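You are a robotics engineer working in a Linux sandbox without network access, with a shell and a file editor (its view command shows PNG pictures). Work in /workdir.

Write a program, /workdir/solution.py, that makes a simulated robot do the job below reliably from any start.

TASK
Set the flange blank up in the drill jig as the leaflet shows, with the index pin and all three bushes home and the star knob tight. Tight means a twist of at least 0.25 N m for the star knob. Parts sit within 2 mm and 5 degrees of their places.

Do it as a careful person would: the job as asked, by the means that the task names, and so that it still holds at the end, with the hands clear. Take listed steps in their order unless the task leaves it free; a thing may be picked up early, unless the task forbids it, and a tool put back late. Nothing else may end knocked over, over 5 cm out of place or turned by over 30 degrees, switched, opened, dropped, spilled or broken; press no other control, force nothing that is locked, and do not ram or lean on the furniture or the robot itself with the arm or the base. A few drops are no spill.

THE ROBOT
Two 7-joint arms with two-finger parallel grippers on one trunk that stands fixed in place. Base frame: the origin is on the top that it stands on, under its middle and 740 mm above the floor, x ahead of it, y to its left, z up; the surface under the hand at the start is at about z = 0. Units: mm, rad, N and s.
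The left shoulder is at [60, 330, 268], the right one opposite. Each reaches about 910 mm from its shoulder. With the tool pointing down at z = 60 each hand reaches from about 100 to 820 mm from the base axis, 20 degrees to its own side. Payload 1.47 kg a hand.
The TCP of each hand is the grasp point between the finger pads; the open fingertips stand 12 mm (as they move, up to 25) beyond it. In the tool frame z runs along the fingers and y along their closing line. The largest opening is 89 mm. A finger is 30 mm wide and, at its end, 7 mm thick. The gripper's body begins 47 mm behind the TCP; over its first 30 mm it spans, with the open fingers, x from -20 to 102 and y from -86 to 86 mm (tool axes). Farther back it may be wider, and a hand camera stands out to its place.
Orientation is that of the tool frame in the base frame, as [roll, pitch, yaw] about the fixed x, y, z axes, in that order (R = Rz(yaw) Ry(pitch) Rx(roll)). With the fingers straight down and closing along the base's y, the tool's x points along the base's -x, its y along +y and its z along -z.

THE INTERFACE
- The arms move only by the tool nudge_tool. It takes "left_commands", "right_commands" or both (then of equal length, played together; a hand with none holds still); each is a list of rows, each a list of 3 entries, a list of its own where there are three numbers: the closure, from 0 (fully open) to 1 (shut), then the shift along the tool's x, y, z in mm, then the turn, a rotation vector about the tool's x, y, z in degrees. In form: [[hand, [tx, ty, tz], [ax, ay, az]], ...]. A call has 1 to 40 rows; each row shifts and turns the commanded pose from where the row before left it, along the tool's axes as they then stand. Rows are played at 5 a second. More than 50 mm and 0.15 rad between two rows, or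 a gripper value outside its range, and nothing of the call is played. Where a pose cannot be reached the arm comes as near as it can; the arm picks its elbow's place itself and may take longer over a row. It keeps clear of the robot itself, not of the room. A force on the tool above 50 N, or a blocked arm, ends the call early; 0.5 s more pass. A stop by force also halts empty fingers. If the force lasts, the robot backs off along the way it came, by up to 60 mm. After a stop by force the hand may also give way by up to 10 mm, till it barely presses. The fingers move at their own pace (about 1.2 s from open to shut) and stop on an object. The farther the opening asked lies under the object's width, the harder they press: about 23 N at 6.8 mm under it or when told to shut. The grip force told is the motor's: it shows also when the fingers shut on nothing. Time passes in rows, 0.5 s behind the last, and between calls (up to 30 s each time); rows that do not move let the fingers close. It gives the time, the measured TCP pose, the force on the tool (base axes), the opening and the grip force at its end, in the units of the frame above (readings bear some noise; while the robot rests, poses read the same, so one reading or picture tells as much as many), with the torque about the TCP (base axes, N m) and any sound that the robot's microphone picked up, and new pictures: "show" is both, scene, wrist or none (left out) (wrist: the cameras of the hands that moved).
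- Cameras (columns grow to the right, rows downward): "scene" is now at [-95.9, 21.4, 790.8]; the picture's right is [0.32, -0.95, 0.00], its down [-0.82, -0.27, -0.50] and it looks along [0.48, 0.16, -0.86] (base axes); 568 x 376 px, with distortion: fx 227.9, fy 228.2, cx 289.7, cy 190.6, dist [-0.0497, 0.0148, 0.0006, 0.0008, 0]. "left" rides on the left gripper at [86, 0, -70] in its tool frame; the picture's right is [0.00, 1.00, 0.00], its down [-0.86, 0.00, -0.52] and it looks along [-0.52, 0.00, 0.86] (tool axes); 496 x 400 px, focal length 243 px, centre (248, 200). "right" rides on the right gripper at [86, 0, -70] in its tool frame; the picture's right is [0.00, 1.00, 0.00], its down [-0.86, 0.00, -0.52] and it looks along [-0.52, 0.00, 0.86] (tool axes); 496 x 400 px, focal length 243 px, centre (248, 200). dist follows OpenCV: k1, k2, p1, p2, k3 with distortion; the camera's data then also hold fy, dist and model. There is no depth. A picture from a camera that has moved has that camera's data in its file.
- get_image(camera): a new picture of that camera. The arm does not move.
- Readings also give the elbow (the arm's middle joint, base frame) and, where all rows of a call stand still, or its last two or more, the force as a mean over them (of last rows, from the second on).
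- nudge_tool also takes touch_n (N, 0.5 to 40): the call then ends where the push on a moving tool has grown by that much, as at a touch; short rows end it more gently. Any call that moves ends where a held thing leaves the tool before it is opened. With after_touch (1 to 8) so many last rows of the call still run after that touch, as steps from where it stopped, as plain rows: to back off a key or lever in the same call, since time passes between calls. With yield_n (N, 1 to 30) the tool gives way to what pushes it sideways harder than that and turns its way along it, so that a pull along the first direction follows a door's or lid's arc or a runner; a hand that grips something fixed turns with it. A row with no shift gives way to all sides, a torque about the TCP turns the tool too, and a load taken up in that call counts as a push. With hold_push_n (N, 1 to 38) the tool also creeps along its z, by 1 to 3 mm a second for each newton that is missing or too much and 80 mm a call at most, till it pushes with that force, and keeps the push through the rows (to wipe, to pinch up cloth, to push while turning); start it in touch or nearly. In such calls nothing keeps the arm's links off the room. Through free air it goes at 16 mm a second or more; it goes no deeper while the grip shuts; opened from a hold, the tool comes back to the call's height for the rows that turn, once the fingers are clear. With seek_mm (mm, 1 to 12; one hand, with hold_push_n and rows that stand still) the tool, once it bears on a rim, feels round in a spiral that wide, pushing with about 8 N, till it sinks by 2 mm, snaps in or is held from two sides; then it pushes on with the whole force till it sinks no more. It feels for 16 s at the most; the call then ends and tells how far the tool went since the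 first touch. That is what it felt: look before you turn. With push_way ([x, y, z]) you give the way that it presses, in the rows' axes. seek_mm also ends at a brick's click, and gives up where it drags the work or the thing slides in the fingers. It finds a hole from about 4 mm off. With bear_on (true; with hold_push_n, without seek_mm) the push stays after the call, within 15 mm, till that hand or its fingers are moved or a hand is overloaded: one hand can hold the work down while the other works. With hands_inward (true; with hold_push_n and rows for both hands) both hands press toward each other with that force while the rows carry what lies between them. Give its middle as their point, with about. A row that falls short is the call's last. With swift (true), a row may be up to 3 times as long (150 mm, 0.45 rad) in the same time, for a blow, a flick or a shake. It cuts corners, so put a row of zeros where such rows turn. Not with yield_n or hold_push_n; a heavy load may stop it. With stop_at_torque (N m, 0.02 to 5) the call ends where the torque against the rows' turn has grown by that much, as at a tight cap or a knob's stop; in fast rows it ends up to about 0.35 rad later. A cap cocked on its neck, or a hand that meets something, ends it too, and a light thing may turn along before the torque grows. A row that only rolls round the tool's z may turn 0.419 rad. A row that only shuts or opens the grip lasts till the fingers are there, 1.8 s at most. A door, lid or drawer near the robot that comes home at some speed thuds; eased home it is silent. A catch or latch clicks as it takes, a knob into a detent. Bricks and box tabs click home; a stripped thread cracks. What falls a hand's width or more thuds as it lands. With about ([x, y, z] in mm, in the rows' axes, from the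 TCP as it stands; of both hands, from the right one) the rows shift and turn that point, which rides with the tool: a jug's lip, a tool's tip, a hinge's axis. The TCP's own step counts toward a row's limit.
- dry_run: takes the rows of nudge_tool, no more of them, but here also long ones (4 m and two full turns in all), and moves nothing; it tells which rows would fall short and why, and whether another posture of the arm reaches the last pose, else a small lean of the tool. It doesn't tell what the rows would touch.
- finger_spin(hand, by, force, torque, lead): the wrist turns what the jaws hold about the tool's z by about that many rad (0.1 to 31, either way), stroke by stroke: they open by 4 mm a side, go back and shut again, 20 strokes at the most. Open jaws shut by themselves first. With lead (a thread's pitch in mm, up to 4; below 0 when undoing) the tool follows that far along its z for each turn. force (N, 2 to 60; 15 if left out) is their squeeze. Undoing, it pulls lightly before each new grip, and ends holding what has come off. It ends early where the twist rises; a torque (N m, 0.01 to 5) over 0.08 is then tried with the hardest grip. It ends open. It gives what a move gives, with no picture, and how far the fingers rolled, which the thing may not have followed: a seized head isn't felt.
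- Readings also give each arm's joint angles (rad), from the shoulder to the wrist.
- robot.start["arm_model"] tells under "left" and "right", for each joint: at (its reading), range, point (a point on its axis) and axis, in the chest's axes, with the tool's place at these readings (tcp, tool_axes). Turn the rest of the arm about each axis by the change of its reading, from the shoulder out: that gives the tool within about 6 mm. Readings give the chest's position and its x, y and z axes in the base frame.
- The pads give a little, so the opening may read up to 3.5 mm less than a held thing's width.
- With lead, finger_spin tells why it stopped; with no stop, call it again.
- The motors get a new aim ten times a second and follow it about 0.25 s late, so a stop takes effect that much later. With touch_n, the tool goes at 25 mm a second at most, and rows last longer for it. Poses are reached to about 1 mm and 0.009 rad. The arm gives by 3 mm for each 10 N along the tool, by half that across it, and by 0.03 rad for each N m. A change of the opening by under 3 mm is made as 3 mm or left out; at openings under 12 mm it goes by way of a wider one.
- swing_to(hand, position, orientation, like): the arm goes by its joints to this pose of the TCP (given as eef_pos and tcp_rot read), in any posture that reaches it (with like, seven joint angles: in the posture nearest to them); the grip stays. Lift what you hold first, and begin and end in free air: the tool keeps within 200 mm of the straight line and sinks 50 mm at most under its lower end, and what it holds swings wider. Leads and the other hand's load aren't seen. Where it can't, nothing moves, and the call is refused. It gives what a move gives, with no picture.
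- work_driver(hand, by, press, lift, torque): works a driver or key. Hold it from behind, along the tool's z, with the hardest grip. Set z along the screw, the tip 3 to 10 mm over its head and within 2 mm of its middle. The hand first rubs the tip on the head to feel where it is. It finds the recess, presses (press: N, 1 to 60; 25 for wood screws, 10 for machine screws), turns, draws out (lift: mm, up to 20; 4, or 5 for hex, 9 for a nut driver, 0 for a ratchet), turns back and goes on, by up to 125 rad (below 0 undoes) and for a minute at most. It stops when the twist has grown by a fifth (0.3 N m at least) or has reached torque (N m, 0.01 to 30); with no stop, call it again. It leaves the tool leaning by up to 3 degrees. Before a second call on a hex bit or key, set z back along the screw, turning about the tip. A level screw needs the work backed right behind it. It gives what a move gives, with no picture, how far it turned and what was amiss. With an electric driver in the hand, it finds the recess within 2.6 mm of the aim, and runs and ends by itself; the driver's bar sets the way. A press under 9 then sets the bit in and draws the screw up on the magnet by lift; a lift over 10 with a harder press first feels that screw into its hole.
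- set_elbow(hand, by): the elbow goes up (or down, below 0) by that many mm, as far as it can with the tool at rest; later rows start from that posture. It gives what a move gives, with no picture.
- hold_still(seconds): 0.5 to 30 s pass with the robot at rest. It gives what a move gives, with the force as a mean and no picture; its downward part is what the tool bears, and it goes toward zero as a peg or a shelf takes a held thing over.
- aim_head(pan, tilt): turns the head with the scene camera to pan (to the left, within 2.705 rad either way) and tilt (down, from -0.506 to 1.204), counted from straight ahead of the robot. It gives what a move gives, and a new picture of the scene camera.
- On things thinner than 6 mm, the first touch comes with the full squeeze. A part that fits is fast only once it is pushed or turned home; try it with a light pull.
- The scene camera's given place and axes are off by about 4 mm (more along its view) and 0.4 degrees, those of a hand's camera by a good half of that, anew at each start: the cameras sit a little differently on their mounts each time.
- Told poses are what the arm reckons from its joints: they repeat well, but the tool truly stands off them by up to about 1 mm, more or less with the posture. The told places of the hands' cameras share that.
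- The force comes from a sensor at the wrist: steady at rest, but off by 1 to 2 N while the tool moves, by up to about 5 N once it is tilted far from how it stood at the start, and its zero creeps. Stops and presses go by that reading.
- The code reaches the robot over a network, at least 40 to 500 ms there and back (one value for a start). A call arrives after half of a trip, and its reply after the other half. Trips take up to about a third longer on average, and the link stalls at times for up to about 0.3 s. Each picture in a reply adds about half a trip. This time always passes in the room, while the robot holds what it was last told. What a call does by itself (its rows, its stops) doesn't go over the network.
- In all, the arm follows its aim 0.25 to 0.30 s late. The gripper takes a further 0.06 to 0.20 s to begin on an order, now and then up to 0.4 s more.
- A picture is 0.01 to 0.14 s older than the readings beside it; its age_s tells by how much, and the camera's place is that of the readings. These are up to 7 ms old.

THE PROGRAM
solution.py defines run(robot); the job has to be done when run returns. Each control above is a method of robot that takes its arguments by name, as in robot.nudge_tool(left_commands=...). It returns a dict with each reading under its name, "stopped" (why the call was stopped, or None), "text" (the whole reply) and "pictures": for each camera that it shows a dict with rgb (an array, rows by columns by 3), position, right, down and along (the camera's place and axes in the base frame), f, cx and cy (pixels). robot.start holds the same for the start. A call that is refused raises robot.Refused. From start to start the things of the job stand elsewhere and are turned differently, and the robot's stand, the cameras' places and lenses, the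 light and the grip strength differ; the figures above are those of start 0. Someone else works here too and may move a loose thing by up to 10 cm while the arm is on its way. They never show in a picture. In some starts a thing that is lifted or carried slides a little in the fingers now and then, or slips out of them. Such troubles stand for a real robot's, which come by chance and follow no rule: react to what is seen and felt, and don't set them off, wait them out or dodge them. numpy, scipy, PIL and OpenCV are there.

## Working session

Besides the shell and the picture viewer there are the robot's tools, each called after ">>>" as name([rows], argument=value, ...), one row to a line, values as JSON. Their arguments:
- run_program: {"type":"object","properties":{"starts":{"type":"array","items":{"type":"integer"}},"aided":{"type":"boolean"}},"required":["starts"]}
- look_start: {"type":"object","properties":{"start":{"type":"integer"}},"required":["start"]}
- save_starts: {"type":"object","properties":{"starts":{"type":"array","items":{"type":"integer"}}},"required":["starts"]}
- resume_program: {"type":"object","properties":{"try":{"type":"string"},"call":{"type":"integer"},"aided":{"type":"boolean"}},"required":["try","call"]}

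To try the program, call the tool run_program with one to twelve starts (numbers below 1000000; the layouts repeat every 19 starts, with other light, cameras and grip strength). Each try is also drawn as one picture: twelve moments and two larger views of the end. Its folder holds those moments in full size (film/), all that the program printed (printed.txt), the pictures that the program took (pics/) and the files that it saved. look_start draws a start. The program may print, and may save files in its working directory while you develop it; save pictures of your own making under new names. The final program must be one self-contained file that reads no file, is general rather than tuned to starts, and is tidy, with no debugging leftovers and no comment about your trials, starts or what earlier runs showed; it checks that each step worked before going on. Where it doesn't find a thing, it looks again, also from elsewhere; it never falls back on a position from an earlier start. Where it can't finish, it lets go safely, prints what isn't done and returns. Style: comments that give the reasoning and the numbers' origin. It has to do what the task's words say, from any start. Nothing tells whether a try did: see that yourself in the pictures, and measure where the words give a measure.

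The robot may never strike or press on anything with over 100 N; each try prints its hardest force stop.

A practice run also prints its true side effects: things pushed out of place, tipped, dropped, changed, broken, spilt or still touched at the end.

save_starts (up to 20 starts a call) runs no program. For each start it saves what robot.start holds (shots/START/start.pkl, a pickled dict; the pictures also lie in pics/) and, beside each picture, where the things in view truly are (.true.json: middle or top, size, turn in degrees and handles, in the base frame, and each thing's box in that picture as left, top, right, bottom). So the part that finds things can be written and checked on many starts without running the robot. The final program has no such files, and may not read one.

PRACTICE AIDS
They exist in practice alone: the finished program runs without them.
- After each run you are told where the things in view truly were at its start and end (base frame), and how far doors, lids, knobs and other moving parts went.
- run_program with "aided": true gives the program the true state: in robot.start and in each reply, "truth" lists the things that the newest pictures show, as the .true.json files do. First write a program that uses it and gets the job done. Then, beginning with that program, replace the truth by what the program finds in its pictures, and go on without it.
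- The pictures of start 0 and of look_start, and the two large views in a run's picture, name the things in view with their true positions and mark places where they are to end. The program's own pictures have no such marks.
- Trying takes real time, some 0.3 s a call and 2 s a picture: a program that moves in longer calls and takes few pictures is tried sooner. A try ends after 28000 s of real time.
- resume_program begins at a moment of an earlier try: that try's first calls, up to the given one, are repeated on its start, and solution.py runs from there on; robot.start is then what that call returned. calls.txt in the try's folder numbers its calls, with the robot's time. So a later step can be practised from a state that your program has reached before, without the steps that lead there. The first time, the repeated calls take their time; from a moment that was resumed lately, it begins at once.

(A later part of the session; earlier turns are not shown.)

View /workdir/pics/a.png

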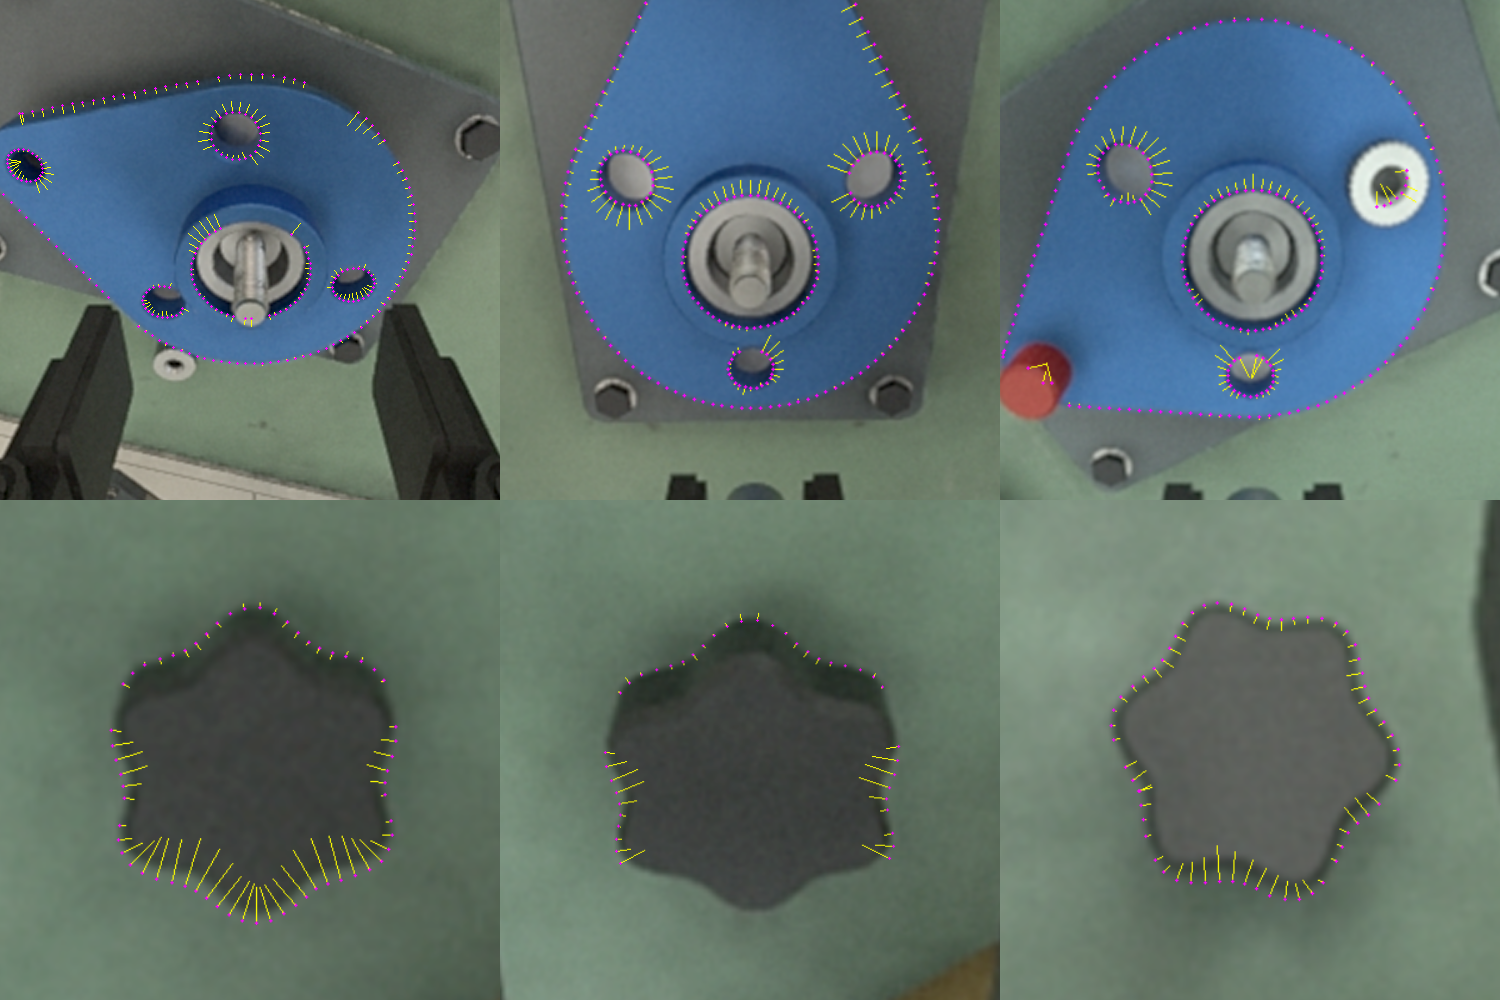

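```bash
cd /workdir && ls && wc -l src/* dev/* && cat src/1_head.py src/2_shapes.py
```

```text
__pycache__
dev
pics
runs
shots
solution.py
src
start0
     48 src/1_head.py
    178 src/2_shapes.py
    223 src/3_vision.py
    133 src/4_bench.py
    171 src/5_arm.py
    420 src/6_job.py
      0 dev/M1.pkl
      2 dev/M13.pkl
     59 dev/arm0.py
     62 dev/base0.py
      3 dev/build.sh
     72 dev/debug.py
     21 dev/g1.py
     16 dev/g2.py
     26 dev/g3.py
     86 dev/geo.py
     11 dev/lay.py
      3 dev/lg.sh
     16 dev/mont.py
     31 dev/off.py
    800 dev/start13_left.pkl
   1764 dev/start13_right.pkl
    811 dev/start1_left.pkl
    907 dev/start1_right.pkl
     13 dev/t1.py
     20 dev/t_cal.py
     18 dev/t_close.py
     24 dev/t_edge.py
     20 dev/t_hand.py
     23 dev/t_survey.py
     19 dev/tri.py
     30 dev/x1.py
   6030 total
"""Sets the flange blank up in the drill jig, in the leaflet's order: blank, jig plate, index pin, three bushes,
clamp washer, star knob.

Only the hand cameras are used. They survey the bench, calibrate themselves on the empty jig, and then follow each
part: on the bench, in the fingers and in its seat. Lengths are in mm, angles in degrees, forces in N.
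"""
import functools
import math
from collections import namedtuple

import cv2
import numpy as np
from scipy.ndimage import map_coordinates
from scipy.optimize import least_squares
from scipy.spatial.transform import Rotation

UP = np.array([0.0, 0.0, 1.0])


class Setback(Exception):
    """A step did not work; it may be tried again."""


class Slipped(Setback):
    """The part has left the fingers."""


def turn(axis, angle):
    return Rotation.from_euler(axis, angle, degrees=True).as_matrix()


def wrap(angle, period=360.0):
    return (angle + period / 2) % period - period / 2


def heading(vector):
    return math.degrees(math.atan2(vector[1], vector[0]))


def apart(a, b):
    """Distance between two points as seen from above."""
    return math.hypot(a[0] - b[0], a[1] - b[1])


def at_height(point, z):
    return np.array([point[0], point[1], z], float)


# ---------------------------------------------------------------------------------------------------------------------
# The things. All sizes were measured on the parts. A part's frame has its origin in the middle of its foot and z along
# its axis; x points to the plate's tail, to the jig's post and to a lobe of the knob.

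# Colour classes: mean and spread of (log brightness, greenness, warmth), once a picture is scaled to the bench's green.
COLOURS = {'bench': ((-0.15, 0.165, -0.01), (0.35, 0.035, 0.05)), 'steel': ((0.30, 0.00, 0.00), (0.33, 0.045, 0.05)),
           'slate': ((-0.27, 0.02, -0.13), (0.20, 0.030, 0.04)), 'black': ((-1.10, 0.00, 0.00), (0.42, 0.070, 0.08)),
           'blue': ((-0.25, -0.08, -0.90), (0.50, 0.080, 0.20)), 'red': ((-0.35, -0.46, 1.05), (0.50, 0.130, 0.30)),
           'brass': ((0.00, 0.11, 0.90), (0.45, 0.060, 0.13)), 'wood': ((0.00, 0.05, 0.60), (0.35, 0.045, 0.12)),
           'lid': ((-0.30, 0.33, -0.05), (0.35, 0.050, 0.08))}
BENCH_RGB = np.array([0.83, 1.0, 0.84])     # the bench's colour under light that makes steel neutral

# Weights of red, green and blue whose sum is larger inside an edge than outside it.
BRIGHT, DARK, BLUISH = (0.33, 0.33, 0.33), (-0.33, -0.33, -0.33), (-0.6, -0.3, 0.9)
REDDISH, BRASSY, NOT_GREEN, BLUE_HOLE = (0.9, -0.6, -0.3), (1.0, 0.0, -0.7), (0.6, -1.0, 0.4), (0.0, -0.4, -0.6)
FAR, NEAR, ALL = -1, 1, 0       # the side of an outline, seen from the camera, on which it shows as a clean edge

Solid = namedtuple('Solid', 'discs foot top colour')    # the convex hull of discs (x, y, radius) between two heights
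Edge = namedtuple('Edge', 'points outward weights side')


class Shape(namedtuple('Shape', 'solids holes edges')):
    """Holes are (radius, height of the mouth, +1 if it faces up or -1, 'hole' if it looks dark or 'mirror')."""

    @property
    def body(self):
        return max(self.solids, key=lambda solid: max(math.hypot(x, y) + radius for x, y, radius in solid.discs))

    @property
    def height(self):
        return max(solid.top for solid in self.solids)


POST = 74.0                                             # from the stud to the index pin
BUSH_HOLES = [turn('z', angle) @ [39.0, 0, 0] for angle in (180, 60, -60)]


def rod(radius, foot, top, colour, x=0.0, y=0.0):
    return Solid([(x, y, radius)], foot, top, colour)


def ring(radius, z, weights, side=ALL, x=0.0, y=0.0, arc=(0, 360), lobes=0.0):
    """A round edge, with a point about every 2 mm; with lobes, the six-lobed outline of the knob."""
    count = int(np.clip(radius * math.radians(arc[1] - arc[0]) / 2, 24, 72))
    angle = np.radians(np.linspace(*arc, count, endpoint=False))
    reach = radius + lobes * np.cos(6 * angle)
    facing = angle + np.arctan(6 * lobes * np.sin(6 * angle) / reach)
    return Edge(np.c_[x + reach * np.cos(angle), y + reach * np.sin(angle), np.full(count, z)],
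                np.c_[np.cos(facing), np.sin(facing), np.zeros(count)], weights, side)


def straight(start, end, z, weights, side):
    """A straight edge with the outside on its right."""
    points = np.linspace([*start, z], [*end, z], 20)
    outward = np.cross(points[-1] - points[0], UP)
    return Edge(points, np.tile(outward / np.linalg.norm(outward), (20, 1)), weights, side)


def plate_edges():
    flank = math.degrees(math.acos((54 - 13) / POST))   # where the straight flanks leave the disc and the tail
    cos, sin = math.cos(math.radians(flank)), math.sin(math.radians(flank))
    edges = []
    for z, side in ((11.6, FAR), (0.4, NEAR)):
        edges += [ring(53.8, z, BLUISH, side, arc=(flank, 360 - flank)),
                  ring(12.8, z, BLUISH, side, x=POST, arc=(-flank, flank)),
                  straight((POST + 12.8 * cos, 12.8 * sin), (53.8 * cos, 53.8 * sin), z, BLUISH, side),
                  straight((53.8 * cos, -53.8 * sin), (POST + 12.8 * cos, -12.8 * sin), z, BLUISH, side)]
    edges += [ring(7.2, 11.6, BLUE_HOLE, x=x, y=y) for x, y, _ in BUSH_HOLES]
    return edges + [ring(5.2, 11.6, BLUE_HOLE, x=POST), ring(18.3, 25.6, BLUE_HOLE)]


BASE_CORNERS = [(-80, -68), (108.5, -68), (108.5, 68), (-80, 68)]
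SHAPES = {
    'jig': Shape([Solid([(x - math.copysign(8, x), y - math.copysign(8, y), 8) for x, y in BASE_CORNERS], 0, 16, 'slate'),
                  rod(32, 16, 26, 'steel'), rod(12, 16, 35.5, 'steel', x=POST), rod(12, 26, 46, 'steel'),
                  rod(5, 46, 82, 'steel')], [],
                 [ring(31.8, 25.5, BRIGHT), ring(11.8, 35.2, BRIGHT, x=POST), ring(5.3, 35.2, DARK, x=POST)]
                 + [straight(np.average([a, b], 0, [9, 1]), np.average([a, b], 0, [1, 9]), 15, NOT_GREEN, FAR)
                    for a, b in zip(BASE_CORNERS, BASE_CORNERS[1:] + BASE_CORNERS[:1])]),
    'flange blank': Shape([rod(50, 0, 10, 'steel'), rod(18, 10, 30, 'steel')], [(12, 30, 1, 'mirror')],
                          [ring(49.6, 10, BRIGHT), ring(12.3, 29.7, DARK)]),
    'jig plate': Shape([Solid([(0, 0, 54), (40, 0, 31.5), (POST, 0, 13)], 0, 12, 'blue'), rod(24, 12, 26, 'blue')],
                       [(18, 26, 1, 'mirror')], plate_edges()),
    'index pin': Shape([rod(5, 0, 26, 'steel'), rod(9, 26, 44, 'red')], [],
                       [ring(8.6, 43.7, REDDISH, FAR), ring(8.6, 26.3, REDDISH, NEAR)]),
    'drill bush': Shape([rod(7, 0, 11, 'steel'), rod(10, 11, 23, 'steel')], [(3.5, 23, 1, 'hole'), (3.2, 0, -1, 'hole')],
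                        [ring(9.7, 22.8, BRIGHT)]),
    'clamp washer': Shape([rod(23, 0, 9, 'brass')], [(5.5, 9, 1, 'mirror')],
                          [ring(22.7, 8.7, BRASSY), ring(5.6, 8.7, DARK)]),
    'star knob': Shape([rod(11, 0, 14, 'black'), Solid([(*turn('z', 60 * i)[:2, 0] * 14.5, 7.2) for i in range(6)],
                                                       14, 28, 'black')], [],
                       [ring(20.3, 27.6, DARK, FAR, lobes=1.7), ring(20.3, 14.4, DARK, NEAR, lobes=1.7)]),
}


class Thing:
    """A shape at a place: `at` is its origin and `axes` its frame, both in the base frame."""

    def __init__(self, name, at, axes=None):
        self.name, self.shape = name, SHAPES[name]
        self.at = np.array(at, float)
        self.axes = np.eye(3) if axes is None else axes
        self.match = 0.0        # how well the pictures agreed with it, 1 at best

    @property
    def yaw(self):
        return heading(self.axes[:, 0])

    @property
    def tilt(self):
        return math.degrees(math.acos(np.clip(self.axes[2, 2], -1, 1)))

    @property
    def middle(self):
        return self.place([0, 0, self.shape.height / 2])

    def place(self, points):
        return np.asarray(points, float) @ self.axes.T + self.at

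    def moved(self, shift, spin=(0, 0, 0)):
        """A copy, shifted and turned about its origin by a rotation vector."""
        return Thing(self.name, self.at + shift, Rotation.from_rotvec(spin, degrees=True).as_matrix() @ self.axes)

    def carried(self, at, axes):
        """From the frame of a tool to the base frame."""
        return Thing(self.name, at + axes @ self.at, axes @ self.axes)

    def relative(self, at, axes):
        """From the base frame to the frame of a tool."""
        return Thing(self.name, (self.at - at) @ axes, axes.T @ self.axes)

    def rims(self, solid):
        """Points round a solid's foot and round its top."""
        flat = np.concatenate([CIRCLE * radius + [x, y, 0] for x, y, radius in solid.discs])
        return self.place(flat + solid.foot * UP), self.place(flat + solid.top * UP)

    def outline(self):
        return np.concatenate([rim for solid in self.shape.solids for rim in self.rims(solid)])

    def hides(self, points, eye):
        """Which points does this upright thing hide from the eye?"""
        start = (points - self.at) @ self.axes
        ray = (eye - self.at) @ self.axes - start
        hidden = np.zeros(len(points), bool)
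        for solid in self.shape.solids:
            enter = np.maximum(solid.foot - start[:, 2], 1.0) / ray[:, 2]
            leave = (solid.top - start[:, 2]) / ray[:, 2]
            for x, y, radius in solid.discs:
                offset = start[:, :2] - [x, y]
                nearest = np.clip(-(offset * ray[:, :2]).sum(1) / ((ray[:, :2] ** 2).sum(1) + 1e-9), enter, leave)
                gap = np.linalg.norm(offset + nearest[:, None] * ray[:, :2], axis=1)
                on_wall = (start[:, 2] > solid.foot - 0.5) & (np.linalg.norm(offset, axis=1) < radius + 2)
                hidden |= (solid.top > start[:, 2] + 1.5) & (gap < radius + 1.5) & ~on_wall
        return hidden


CIRCLE = np.array([turn('z', angle)[:, 0] for angle in range(0, 360, 15)])


def fingertip(opening):
    """How far the fingertips stand beyond the TCP: they swing on 55 mm links, from 12 mm when open to 25 mm."""
    return math.sqrt(55 ** 2 - (opening / 2 - 9) ** 2) - 30.04


def finger_boxes(opening):
    """Tip, pad and linkage of both fingers, each as two opposite corners in the tool frame."""
    y, z = opening / 2, fingertip(opening)
    boxes = np.array([[[-15, y, z - 20], [15, y + 7, z]], [[-15, y, z - 45], [15, y + 13, z - 20]],
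                      [[-20, y, -50], [20, y + 42, z - 40]]])
    return np.concatenate([boxes, boxes * [1, -1, 1]])


def box_points(box, spacing):
    """A lattice of points that fills a box."""
    ranges = [np.linspace(low, high, math.ceil(abs(high - low) / spacing) + 1) for low, high in zip(*box)]
    return np.stack(np.meshgrid(*ranges), -1).reshape(-1, 3)
```

```bash
cd /workdir && cat src/3_vision.py
```

```text
# ---------------------------------------------------------------------------------------------------------------------
# Seeing

class Grid(namedtuple('Grid', 'x y cell columns rows')):
    """A level raster: columns run along the base's x from `x`, rows along its y from `y`."""

    @classmethod
    def around(cls, point, reach, cell):
        half = math.ceil(reach / cell)
        return cls(point[0] - half * cell, point[1] - half * cell, cell, 2 * half + 1, 2 * half + 1)

    def index(self, points):
        return (np.asarray(points)[..., :2] - [self.x, self.y]) / self.cell

    def point(self, column, row):
        return np.array([self.x + column * self.cell, self.y + row * self.cell, 0.0])

    def read(self, image, points):
        index = np.clip(np.rint(self.index(points)).astype(int), 0, [self.columns - 1, self.rows - 1])
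        return image[index[..., 1], index[..., 0]]


def fill_hull(image, points, value):
    cv2.fillConvexPoly(image, cv2.convexHull(np.rint(points * 16).astype(np.int32)), value, shift=4)


class View:
    """A hand camera's picture. `mount` holds that camera's offset from its told place: 3 shifts, then 3 turns."""

    def __init__(self, picture, mount, tool_at, tool_axes, opening):
        self.mount, self.tool_at, self.tool_axes = mount, tool_at, tool_axes
        self.told_at = np.array(picture['position'], float)
        self.told_axes = Rotation.from_matrix(np.array([picture[k] for k in ('right', 'down', 'along')]).T).as_matrix()
        # The told centre counts from the picture's corner, array indices from the middle of the corner pixel.
        self.lens = np.array([[picture['f'], 0, picture['cx'] - 0.5], [0, picture['f'], picture['cy'] - 0.5], [0, 0, 1]])
        rgb = cv2.GaussianBlur(picture['rgb'].astype(np.float32), (0, 0), 0.6) + 1

        gripper = np.zeros(rgb.shape[:2], np.uint8)
        gripper[-25:] = 1       # the gripper's body shows along the lower edge
        for box in finger_boxes(opening):
            fill_hull(gripper, self.project(box_points(box, 100) @ tool_axes.T + tool_at), 1)
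        margin = 5 if mount.any() else 13       # an uncalibrated camera misplaces the fingers by up to 6 pixels
        self.clear = cv2.dilate(gripper, np.ones((margin, margin), np.uint8)) == 0

        # Exposure and colour cast are taken from the bench: from the green pixels in front of the robot.
        pixels = np.rint(self.project(box_points([[100, -420, 0], [650, 600, 0]], 8))).astype(int)
        sample = rgb[tuple(pixels[self.shows(pixels)].T[::-1])]
        green = sample[(sample[:, 1] > 1.08 * sample[:, ::2].max(1)) & (sample[:, 1] > 35)]
        bench = np.median(green, axis=0) if len(green) > 20 else BENCH_RGB * 115
        self.rgb = rgb * (BENCH_RGB / bench).astype(np.float32)
        r, g, b = cv2.split(self.rgb)
        light = (r + g + b) / 3
        traits = np.log(light), (g - (r + b) / 2) / (light + 0.1), (r - b) / (light + 0.1)
        self.labels = np.argmin([sum(((t - m) / s) ** 2 for t, m, s in zip(traits, *colour))
                                 for colour in COLOURS.values()], axis=0).astype(np.uint8)

    def camera(self, mount=None):
        mount = self.mount if mount is None else mount
        return (self.told_at + self.told_axes @ mount[:3],
                self.told_axes @ Rotation.from_rotvec(mount[3:], degrees=True).as_matrix())

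    def project(self, points, mount=None):
        eye, axes = self.camera(mount)
        rays = (points - eye) @ axes @ self.lens.T
        return rays[..., :2] / np.maximum(rays[..., 2:], 1e-6)

    def shows(self, pixels):
        index = np.clip(np.rint(pixels), -1, 9999).astype(int)
        inside = (index >= 4).all(-1) & (index < np.array(self.clear.shape[::-1]) - 4).all(-1)
        return inside & self.clear[index[..., 1] * inside, index[..., 0] * inside]

    def mask(self, colour):
        return (self.labels == list(COLOURS).index(colour)) & self.clear

    def flatten(self, image, grid, z):
        """The image as it would look from straight above if all in it lay at height z."""
        eye, axes = self.camera()
        warp = self.lens @ axes.T @ np.c_[[grid.cell, 0, 0], [0, grid.cell, 0], [grid.x, grid.y, z] - eye]
        flat = cv2.warpPerspective(image.astype(np.float32), warp, (grid.columns, grid.rows),
                                   flags=cv2.INTER_LINEAR | cv2.WARP_INVERSE_MAP)
        return flat * (warp[2, 0] * np.arange(grid.columns) + warp[2, 1] * np.arange(grid.rows)[:, None] + warp[2, 2] > 0)


def trace_edges(view, thing, reach, others):
    """Looks for the thing's edges within `reach` pixels of where they should show.

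    Returns the model points that were found, their pixels, the edges' normals there, and the number looked for.
    """
    edges = thing.shape.edges
    local = np.concatenate([edge.points for edge in edges])
    outward = np.concatenate([edge.outward for edge in edges]) @ thing.axes.T
    weights = np.concatenate([[edge.weights] * len(edge.points) for edge in edges])
    side = np.concatenate([[edge.side] * len(edge.points) for edge in edges])
    points, eye = thing.place(local), view.camera()[0]
    pixels = view.project(points)
    along = view.project(points + 0.1 * np.cross(thing.axes[:, 2], outward)) - pixels
    normals = along[:, ::-1] * [-1, 1] / (np.linalg.norm(along, axis=1)[:, None] + 1e-9)
    wanted = view.shows(pixels) & (side * (outward * (eye - points)).sum(1) >= 0)
    for blocker in [thing, *others]:
        wanted &= ~blocker.hides(points, eye)
    local, pixels, normals, weights = local[wanted], pixels[wanted], normals[wanted], weights[wanted]

    steps = np.arange(-reach - 0.5, reach + 0.51, 0.25)
    probes = pixels[:, None] + normals[:, None] * steps[:, None]
    profile = sum(weights[:, c, None] * map_coordinates(view.rgb[..., c], [probes[..., 1], probes[..., 0]],
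                                                        prefilter=False, mode='nearest') for c in range(3))
    drop = (profile[:, :-4] - profile[:, 4:]) * view.shows(probes[:, 2:-2])     # over one pixel
    best, each = drop.argmax(1), np.arange(len(drop))
    peak = np.clip(best, 1, drop.shape[1] - 2)
    before, top, after = drop[each, peak - 1], drop[each, peak], drop[each, peak + 1]
    found = (best == peak) & (top > 0.025) & (before > 0) & (after > 0)         # the grain is about 0.01
    offset = steps[2 + peak] + 0.125 * (before - after) / np.minimum(before - 2 * top + after, -1e-9)
    return local[found], (pixels + normals * offset[:, None])[found], normals[found], len(drop)


def fit_edges(thing, views, shifts, spins=(), others=(), reaches=(4, 2.5, 1.5), calibrate=False):
    """Moves a copy of the thing along `shifts` and about `spins` till its edges lie on those in the pictures.

    With `calibrate`, the mount of the camera that took them is fitted as well. The copy's match is the share of the
    visible edge points that end within 0.8 pixels of an edge.
    """
    shifts, spins = np.reshape(shifts, (-1, 3)), np.reshape(spins, (-1, 3))
    count = len(shifts) + len(spins)

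    def trial(values):
        return thing.moved(values[:len(shifts)] @ shifts, values[len(shifts):count] @ spins)

    def misses(values):
        moved, mount = trial(values), values[count:] if calibrate else None
        gaps = [((view.project(moved.place(local), mount) - pixels) * normals).sum(1)
                for view, (local, pixels, normals, _) in zip(views, traces)]
        return np.concatenate(gaps)

    def cost(values):
        # Weak priors: what the pictures leave open stays put, and mounts are off by about 2 mm and 0.3 degrees.
        prior = values[count:] / [2, 2, 2, 0.3, 0.3, 0.3] * 0.25 if calibrate else []
        return np.concatenate([misses(values), 0.05 * values[:count], np.tile(prior, 16)])

    for reach in reaches:
        traces = [trace_edges(view, thing, reach, others) for view in views]
        start = np.r_[np.zeros(count), views[0].mount if calibrate else []]
        values = least_squares(cost, start, loss='cauchy', f_scale=max(0.4, reach / 5), max_nfev=10).x
        hits = (np.abs(misses(values)) < 0.8).sum()
        thing = trial(values)
        if calibrate:
            views[0].mount[:] = values[count:]
    thing.match = hits / max(sum(trace[3] for trace in traces), 15)
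    return thing


def draw(thing, eye, grid, z):
    """What the thing should show to the eye, flattened as in View.flatten: a mask for each colour, and its outline.

    Polished steel mirrors the bench where it stands upright, so those faces get no colour.
    """
    def flat(points):
        return grid.index(eye + (points - eye) * ((z - eye[2]) / (points[:, 2:] - eye[2])))

    names = [None, 'mirror', 'hole', *COLOURS]
    canvas = np.zeros((grid.rows, grid.columns), np.uint8)
    eye_height = (eye - thing.at) @ thing.axes[:, 2]
    for solid in sorted(thing.shape.solids, key=lambda s: -abs((s.foot + s.top) / 2 - eye_height)):
        foot, top = (flat(rim) for rim in thing.rims(solid))
        mirrors = solid.colour == 'steel' and abs(thing.axes[2, 2]) > 0.7
        fill_hull(canvas, np.concatenate([foot, top]), names.index('mirror' if mirrors else solid.colour))
        if not solid.foot < eye_height < solid.top:
            fill_hull(canvas, top if eye_height > solid.top else foot, names.index(solid.colour))
    for radius, mouth, facing, look in thing.shape.holes:
        if (eye_height - mouth) * facing > 0:
            fill_hull(canvas, flat(thing.place(CIRCLE * radius + mouth * UP)), names.index(look))
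    masks = {names[label]: (canvas == label).astype(np.float32) for label in np.unique(canvas) if label > 1}
    return masks, (canvas > 0).astype(np.uint8)


def match_colours(guesses, views, reach):
    """Slides guesses at one place up to `reach` mm over the pictures, and returns the one that fits best, there.

    A pixel of the expected colour counts +1 and any other -1, so the guess that explains the most wins. The thing's
    own colour in a band round it counts against it: a patch of something larger is not the thing.
    """
    first = guesses[0]
    size = np.linalg.norm(first.outline() - first.middle, axis=1).max()
    cell = max(0.7, size / 30)
    margin = math.ceil(reach / cell)
    stencil = Grid.around(first.middle, 1.4 * size + 7, cell)
    area = Grid(stencil.x - margin * cell, stencil.y - margin * cell, cell, *[stencil.rows + 2 * margin] * 2)
    main, eyes = first.shape.body.colour, [view.camera()[0] for view in views]

    @functools.cache
    def evidence(view, colour, z):
        shown = view.clear & ~view.mask(main) if colour == 'hole' else view.mask(colour)
        return view.flatten(shown, area, z), view.flatten(view.clear, area, z)

    results = []
    for guess in guesses:
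        z = round(guess.middle[2])
        score, possible = np.zeros((2 * margin + 1,) * 2, np.float32), 50 / cell ** 2
        for view, eye in zip(views, eyes):
            masks, body = draw(guess, eye, stencil, z)
            blur = 1.0 + np.linalg.norm(eye - guess.at) / view.lens[0, 0]       # 1 mm and a pixel
            band = cv2.dilate(body, disc((blur + 4) / cell)) - cv2.dilate(body, disc(blur / cell))
            score -= cv2.matchTemplate(evidence(view, main, z)[0], band.astype(np.float32), cv2.TM_CCORR)
            for colour, mask in masks.items():
                shown, seen = evidence(view, colour, z)
                score += cv2.matchTemplate(2 * shown - seen, mask, cv2.TM_CCORR)
                possible += (seen[margin:-margin, margin:-margin] * mask).sum()
        _, best, _, (column, row) = cv2.minMaxLoc(score)
        results.append((best, best / possible, guess, np.array([column - margin, row - margin, 0]) * cell))
    _, match, guess, shift = max(results, key=lambda result: result[0])
    thing = guess.moved(shift)
    thing.match = match
    return thing


@functools.cache
def kernel(width):
    return cv2.getStructuringElement(cv2.MORPH_ELLIPSE, (width, width))


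def disc(radius):
    return kernel(2 * round(radius) + 1)
```

```bash
cd /workdir && cat src/4_bench.py
```

```text
# ---------------------------------------------------------------------------------------------------------------------
# What stands where

AREA = Grid(-40.0, -720.0, 3.0, 300, 510)       # all of the bench that the arms can reach
LEAFLET = (193.0, 420.0, 265.0)                 # depth, width and height of the folded card
MAST_RADIUS = 65.0                              # the post under the head, at the base frame's origin
CLUTTER_HEIGHT = 75.0                           # nothing else on the bench is higher than the tin of paste, 70 mm


def rest(name, point, floor, yaw=0.0, tilt=0):
    """The part with its middle over the point, resting on a floor: upright (tilt 0), lying (90) or upside down (180).

    A lying part's head points along yaw.
    """
    roll = 30 if tilt == 90 else 0      # a lying knob stands on two lobes
    thing = Thing(name, [0, 0, 0], turn('z', yaw) @ turn('y', tilt) @ turn('z', roll))
    return thing.moved(at_height(point - thing.middle, floor - thing.outline()[:, 2].min()))


def stances(name, point, floor):
    """The ways in which a part can come to rest. The flat ones always land as they were held."""
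    yaws = {'jig': range(0, 360, 6), 'jig plate': range(0, 360, 10), 'star knob': range(0, 60, 10)}.get(name, [0])
    ways = [(yaw, 0) for yaw in yaws]
    if name in ('index pin', 'drill bush', 'star knob'):
        ways += [(yaw, 180) for yaw in yaws] + [(yaw, 90) for yaw in range(0, 360, 20)]
    return [rest(name, point, floor, yaw, tilt) for yaw, tilt in ways]


def recognise(name, point, views, reach, floors=(0.0,)):
    """The part near a point, in the stance and on the floor that suit the pictures best."""
    return match_colours([guess for floor in floors for guess in stances(name, point, floor)], views, reach)


def leaflet_heights(bare, paper):
    """Finds the leaflet by its foot, a straight edge of paper with bench before and beside it. Returns its heights."""
    depth, width, height = LEAFLET
    cell = 2 * AREA.cell
    pad = round(260 / cell)
    images = [cv2.copyMakeBorder(image[::2, ::2].astype(np.float32), *[pad] * 4, cv2.BORDER_CONSTANT)
              for image in (bare, paper)]
    lattice = np.stack(np.meshgrid(*[np.arange(-pad, pad + 1) * cell] * 2), -1)

    def strip(points, yaw, behind, aside):
        u, v = np.moveaxis(points @ turn('z', yaw)[:2, :2], -1, 0)
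        return (behind[0] < u) & (u < behind[1]) & (aside[0] <= abs(v)) & (abs(v) < aside[1]), u

    results = []
    for yaw in range(-46, 47, 2):       # it stands so that it can be read from the robot's side
        card, before, beside = (strip(lattice, yaw, *limits)[0].astype(np.float32) for limits in (
            ((0, 40), (0, width / 2)), ((-20, 0), (0, width / 2)), ((0, 60), (width / 2, width / 2 + 20))))
        weights = before / before.sum() + beside / beside.sum() - 2 * card / card.sum(), card / card.sum()
        _, score, _, (column, row) = cv2.minMaxLoc(
            sum(cv2.matchTemplate(image, weight, cv2.TM_CCORR) for image, weight in zip(images, weights)))
        results.append((score, yaw, AREA.point(2 * column, 2 * row)))
    _, yaw, foot = max(results, key=lambda result: result[0])
    cells = np.stack(np.meshgrid(np.arange(AREA.columns), np.arange(AREA.rows)), -1) * AREA.cell + [AREA.x, AREA.y]
    inside, behind = strip(cells - foot[:2], yaw, (-4, depth + 60), (0, width / 2 + 6))
    return inside * np.minimum(20 + behind * height / (depth / 2), height + 10).astype(np.float32)


def footprint(thing, margin=0.0):
    """The heights of a thing over AREA, widened by a margin."""
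    height = np.zeros((AREA.rows, AREA.columns), np.float32)
    for points in sorted((np.concatenate(thing.rims(solid)) for solid in thing.shape.solids),
                         key=lambda points: points[:, 2].max()):
        fill_hull(height, AREA.index(points), float(points[:, 2].max()))
    return cv2.dilate(height, disc(margin / AREA.cell))


class Bench:
    """What a set of pictures from above tells about the bench."""

    def __init__(self, views, feet):
        self.views = views
        # Wherever a picture shows bare bench, the whole ray to it runs through free air.
        green = [cv2.erode(view.mask('bench').astype(np.uint8), disc(1)) for view in views]
        self.clutter = np.full((AREA.rows, AREA.columns), CLUTTER_HEIGHT, np.float32)
        for z in (60, 45, 30, 15, 0):
            self.clutter[np.max([view.flatten(mask, AREA, z) for view, mask in zip(views, green)], axis=0) > 0.5] = z
        self.bare = self.clutter == 0
        self.leaflet = leaflet_heights(self.bare, self.share('steel', 0))
        # The bush block and the brush are wooden and low; closing the mask takes in the brush's steel ferrule.
        wood = cv2.morphologyEx((self.share('wood', 16) > 0.5).astype(np.uint8), cv2.MORPH_OPEN, disc(1))
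        self.wood = cv2.morphologyEx(wood, cv2.MORPH_CLOSE, disc(16)) > 0
        near_wood = cv2.dilate(self.wood.astype(np.uint8), disc(3)) > 0
        self.clutter[near_wood] = np.minimum(self.clutter[near_wood], 22)
        self.clutter[self.leaflet > 0] = 0
        self.walls = self.leaflet.copy()        # all that is too tall to carry a part over
        fill_hull(self.walls, AREA.index(CIRCLE * MAST_RADIUS), LEAFLET[2])
        # No part is looked for on the leaflet, which has pictures of them all, or on the arms' round white feet.
        self.barred = cv2.dilate((self.leaflet > 0).astype(np.uint8), disc(2))
        for foot in feet:
            fill_hull(self.barred, AREA.index(at_height(foot, 0) + CIRCLE * 70), 1)

    def forget(self, things):
        """Takes things whose shapes are known off the map of clutter, with the shadows that they cast on it."""
        for thing in things:
            self.clutter[footprint(thing, 12) > 0] = 0
        self.clutter[self.wood] = np.maximum(self.clutter[self.wood], 22)

    def share(self, colour, z):
        """For each cell, the share of the pictures that show this colour there at height z."""
        seen = sum(view.flatten(view.clear, AREA, z) for view in self.views)
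        return sum(view.flatten(view.mask(colour), AREA, z) for view in self.views) / np.maximum(seen, 1)

    def search(self, name, known=()):
        """Places that may hold this part, the likeliest first. The `known` things are not taken for it."""
        body = SHAPES[name].body
        radius = max(math.hypot(x, y) + r for x, y, r in body.discs) if name != 'jig plate' else body.discs[0][2]
        # A lying part is lower than a standing one, so both heights are tried.
        share = np.maximum(*[self.share(body.colour, z) for z in (body.top - 2, min(body.top, radius))])
        spots = np.subtract(*[cv2.GaussianBlur(share, (0, 0), k * radius / AREA.cell) for k in (0.6, 1.4)])
        taken = sum(footprint(thing) for thing in known) + np.zeros_like(spots) > 0
        spots[taken | (self.barred > 0)] = 0
        found = []
        for _ in range(25):
            _, strength, _, (column, row) = cv2.minMaxLoc(spots)
            if strength < 0.06 or len(found) == (6 if name == 'drill bush' else 2):
                break
            cv2.circle(spots, (column, row), round(1.6 * radius / AREA.cell), 0, -1)
            point = AREA.point(column, row)
            # A part has bench all round it, but for its neighbours; the floor and the room have not.
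            if AREA.read(self.bare | taken | self.wood, point + CIRCLE * (1.2 * radius + 15)).mean() < 0.65:
                continue
            near = sorted((view for view in self.views if view.shows(view.project(point + body.top * UP))),
                          key=lambda view: np.linalg.norm(view.camera()[0] - point))[:3]
            thing = recognise(name, point, near, 0.4 * radius + 8)
            thing.match -= 0.5 * AREA.read(self.wood, thing.middle)
            if not AREA.read(self.barred, thing.middle) and all(apart(thing.middle, t.middle) > radius for t in found):
                found.append(thing)
        return sorted(found, key=lambda thing: -thing.match)
```

```bash
cd /workdir && cat src/5_arm.py
```

```text
# ---------------------------------------------------------------------------------------------------------------------
# Moving

class Pose(namedtuple('Pose', 'at yaw pitch', defaults=[0.0])):
    """A pose of the TCP. At yaw 0 and pitch 0 the fingers point down and the hand's camera is on the robot's side.

    A negative pitch leans the hand over towards yaw, so that the camera comes on top.
    """

    @property
    def axes(self):
        return Rotation.from_euler('yz', [180 - self.pitch, self.yaw], degrees=True).as_matrix()

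    def shifted(self, shift):
        return self._replace(at=self.at + shift)

    def raised(self, z):
        return self._replace(at=at_height(self.at, max(z, self.at[2])))


def pose_with(point, in_tool, yaw, pitch=0.0):
    """The pose that brings a point of the tool's frame to a point of the base frame."""
    pose = Pose(np.array(point, float), yaw, pitch)
    return pose.shifted(-pose.axes @ in_tool)


@functools.cache
def hand_points(opening):
    """Points that fill the fingers, the gripper's body, the camera and the wrist, in the tool frame."""
    body = [[[-20, -60, -77], [20, 60, -47]], [[20, -45, -110], [104, 45, -47]], [[-50, -55, -260], [55, 55, -77]]]
    return np.concatenate([box_points(box, 8) for box in finger_boxes(opening)] + [box_points(box, 22) for box in body])


class Obstacles:
    """Distances to all that a map of heights holds, the bench itself excepted."""
    TOPS = np.array([11, 17, 24, 31, 46, 62, 76, 110, 145, 180, 215, 250, 280], np.float32)

    def __init__(self, heights):
        self.gaps = AREA.cell * np.stack([cv2.distanceTransform((heights <= below).astype(np.uint8), cv2.DIST_L2, 3)
                                          for below in (0, *self.TOPS[:-1])], -1)

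    def clearance(self, pose, points):
        points = (points @ pose.axes.T + pose.at).astype(np.float32)
        return float(np.hypot(AREA.read(self.gaps, points), np.maximum(points[:, 2:] - self.TOPS, 0)).min())


class Arm:
    """One arm with its gripper and camera."""

    def __init__(self, robot, side):
        self.robot, self.side, self.reply = robot, side, robot.start
        self.sense = 1 if side == 'left' else -1
        self.foot = np.array(robot.start['arm_model'][side]['point'][0], float)
        self.mount = np.zeros(6)
        self.closure = 0.0
        self.held = None        # the part in the fingers, in the tool frame
        self.take_stock()

    def do(self, control, **options):
        self.reply = getattr(self.robot, control)(**options)
        return self.reply['stopped']

    @property
    def at(self):
        return np.array(self.reply[self.side + '_eef_pos'], float)

    @property
    def axes(self):
        return Rotation.from_euler('xyz', self.reply[self.side + '_tcp_rot']).as_matrix()

    @property
    def opening(self):
        return self.reply[self.side + '_grip_width']

    def take_stock(self):
        """Rows are relative, so counting on from the measured pose makes up for the error that is left."""
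        self.aim_axes = self.axes
        self.aim = Pose(self.at, heading(self.axes[:, 1]) - 90, math.degrees(math.atan2(*-self.axes[2, [0, 2]])))

    def twist(self, pose):
        """The yaw as the last joint feels it: it can turn from 0 to 360, counted from straight out of the arm's foot."""
        return self.sense * (pose.yaw - heading(pose.at - self.foot)) % 360

    def facing(self, point, twist, pitch=0.0):
        return Pose(np.array(point, float), heading(np.subtract(point, self.foot)) + self.sense * twist, pitch)

    def between(self, start, end, share):
        return self.facing(start.at + share * (end.at - start.at),
                           self.twist(start) + share * (self.twist(end) - self.twist(start)),
                           start.pitch + share * (end.pitch - start.pitch))

    def steps(self, path, step):
        """The poses along a path, each within a row's limits of the last: 50 mm and 8.6 degrees, or 24 of pure roll."""
        poses = []
        for start, end in zip([self.aim, *path], path):
            length = np.linalg.norm(end.at - start.at)
            probes = [self.between(start, end, share) for share in np.linspace(0, 1, 11)]
            angle = 10 * max(math.hypot(wrap(b.yaw - a.yaw), b.pitch - a.pitch) for a, b in zip(probes, probes[1:]))
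            rolls = length == 0 and start.pitch == end.pitch == 0 and bool(poses)
            count = math.ceil(max(length / step, angle / (22.5 if rolls else 7.5)))
            poses += [self.between(start, end, (i + 1) / count) for i in range(count)]
        return poses

    def rows(self, poses):
        frames = [(self.aim.at, self.aim_axes)] + [(pose.at, pose.axes) for pose in poses]
        return [[self.closure, ((next_at - at) @ axes).tolist(),
                 Rotation.from_matrix(axes.T @ next_axes).as_rotvec(degrees=True).tolist()]
                for (at, axes), (next_at, next_axes) in zip(frames, frames[1:])]

    def reaches(self, path):
        poses = self.steps(path, 48)
        thinned = poses[::-math.ceil(len(poses) / 30)][::-1]        # a dry run takes 40 rows, which may be long
        return 'would fall short' not in self.robot.dry_run(**{self.side + '_commands': self.rows(thinned)})['text']

    def play(self, rows, **options):
        for first in range(0, len(rows), 40):
            stopped = self.do('nudge_tool', **{self.side + '_commands': rows[first:first + 40]}, **options)
            if stopped:
                return stopped
        return None

    def still(self, count):
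        return [[self.closure, [0, 0, 0], [0, 0, 0]]] * count

    def go(self, *path, step=48.0, settle=False):
        """Follows a path through free air."""
        stopped = self.play(self.rows(self.steps(path, step)) + self.still(2 * settle))
        self.aim, self.aim_axes = path[-1], path[-1].axes
        astray = np.linalg.norm(self.at - self.aim.at) > 12 or np.abs(self.axes - self.aim_axes).max() > 0.08
        if stopped or astray or settle:
            self.take_stock()
        self.check_hold()
        if stopped or astray:
            raise Setback(f'the {self.side} hand did not arrive: {stopped or "out of reach"}')

    def unfold(self, pose):
        """Goes to a pose with the elbow straight above the arm's line, which leaves all joints the most play."""
        like = [-self.sense * math.radians(heading(pose.at - self.foot)), -0.3, 0, 2.05, 0, 1.3,
                math.radians(self.twist(pose) - 180)]
        self.do('swing_to', hand=self.side, position=pose.at.tolist(), like=like,
                orientation=Rotation.from_matrix(pose.axes).as_euler('xyz').tolist())
        self.take_stock()

    def feel(self, pose, force):
        """Goes slowly to a pose. Tells whether it touched something on the way."""
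        stopped = self.play(self.rows(self.steps([pose], 4.0)), touch_n=force)
        self.take_stock()
        self.check_hold()
        return bool(stopped)

    def push(self, force, seconds, path=(), **options):
        """Pushes straight down with a steady force, along a path if one is given."""
        self.play(self.rows(self.steps(path, 48)) + self.still(round(5 * seconds)),
                  hold_push_n=force, push_way=(-UP @ self.aim_axes).tolist(), **options)
        self.take_stock()
        self.check_hold()

    def grip(self, opening):
        self.closure = max(1 - opening / 89, 0.0)
        self.play(self.still(1))

    def check_hold(self):
        if self.held and self.opening < 8:      # the thinnest thing to be held is the pin's 10 mm shank
            raise Slipped(f'the {self.held.name} slipped out of the fingers')

    def look(self):
        self.play(self.still(1), show='wrist')
        self.take_stock()
        return View(self.reply['pictures'][self.side], self.mount, self.at, self.axes, self.opening)
```

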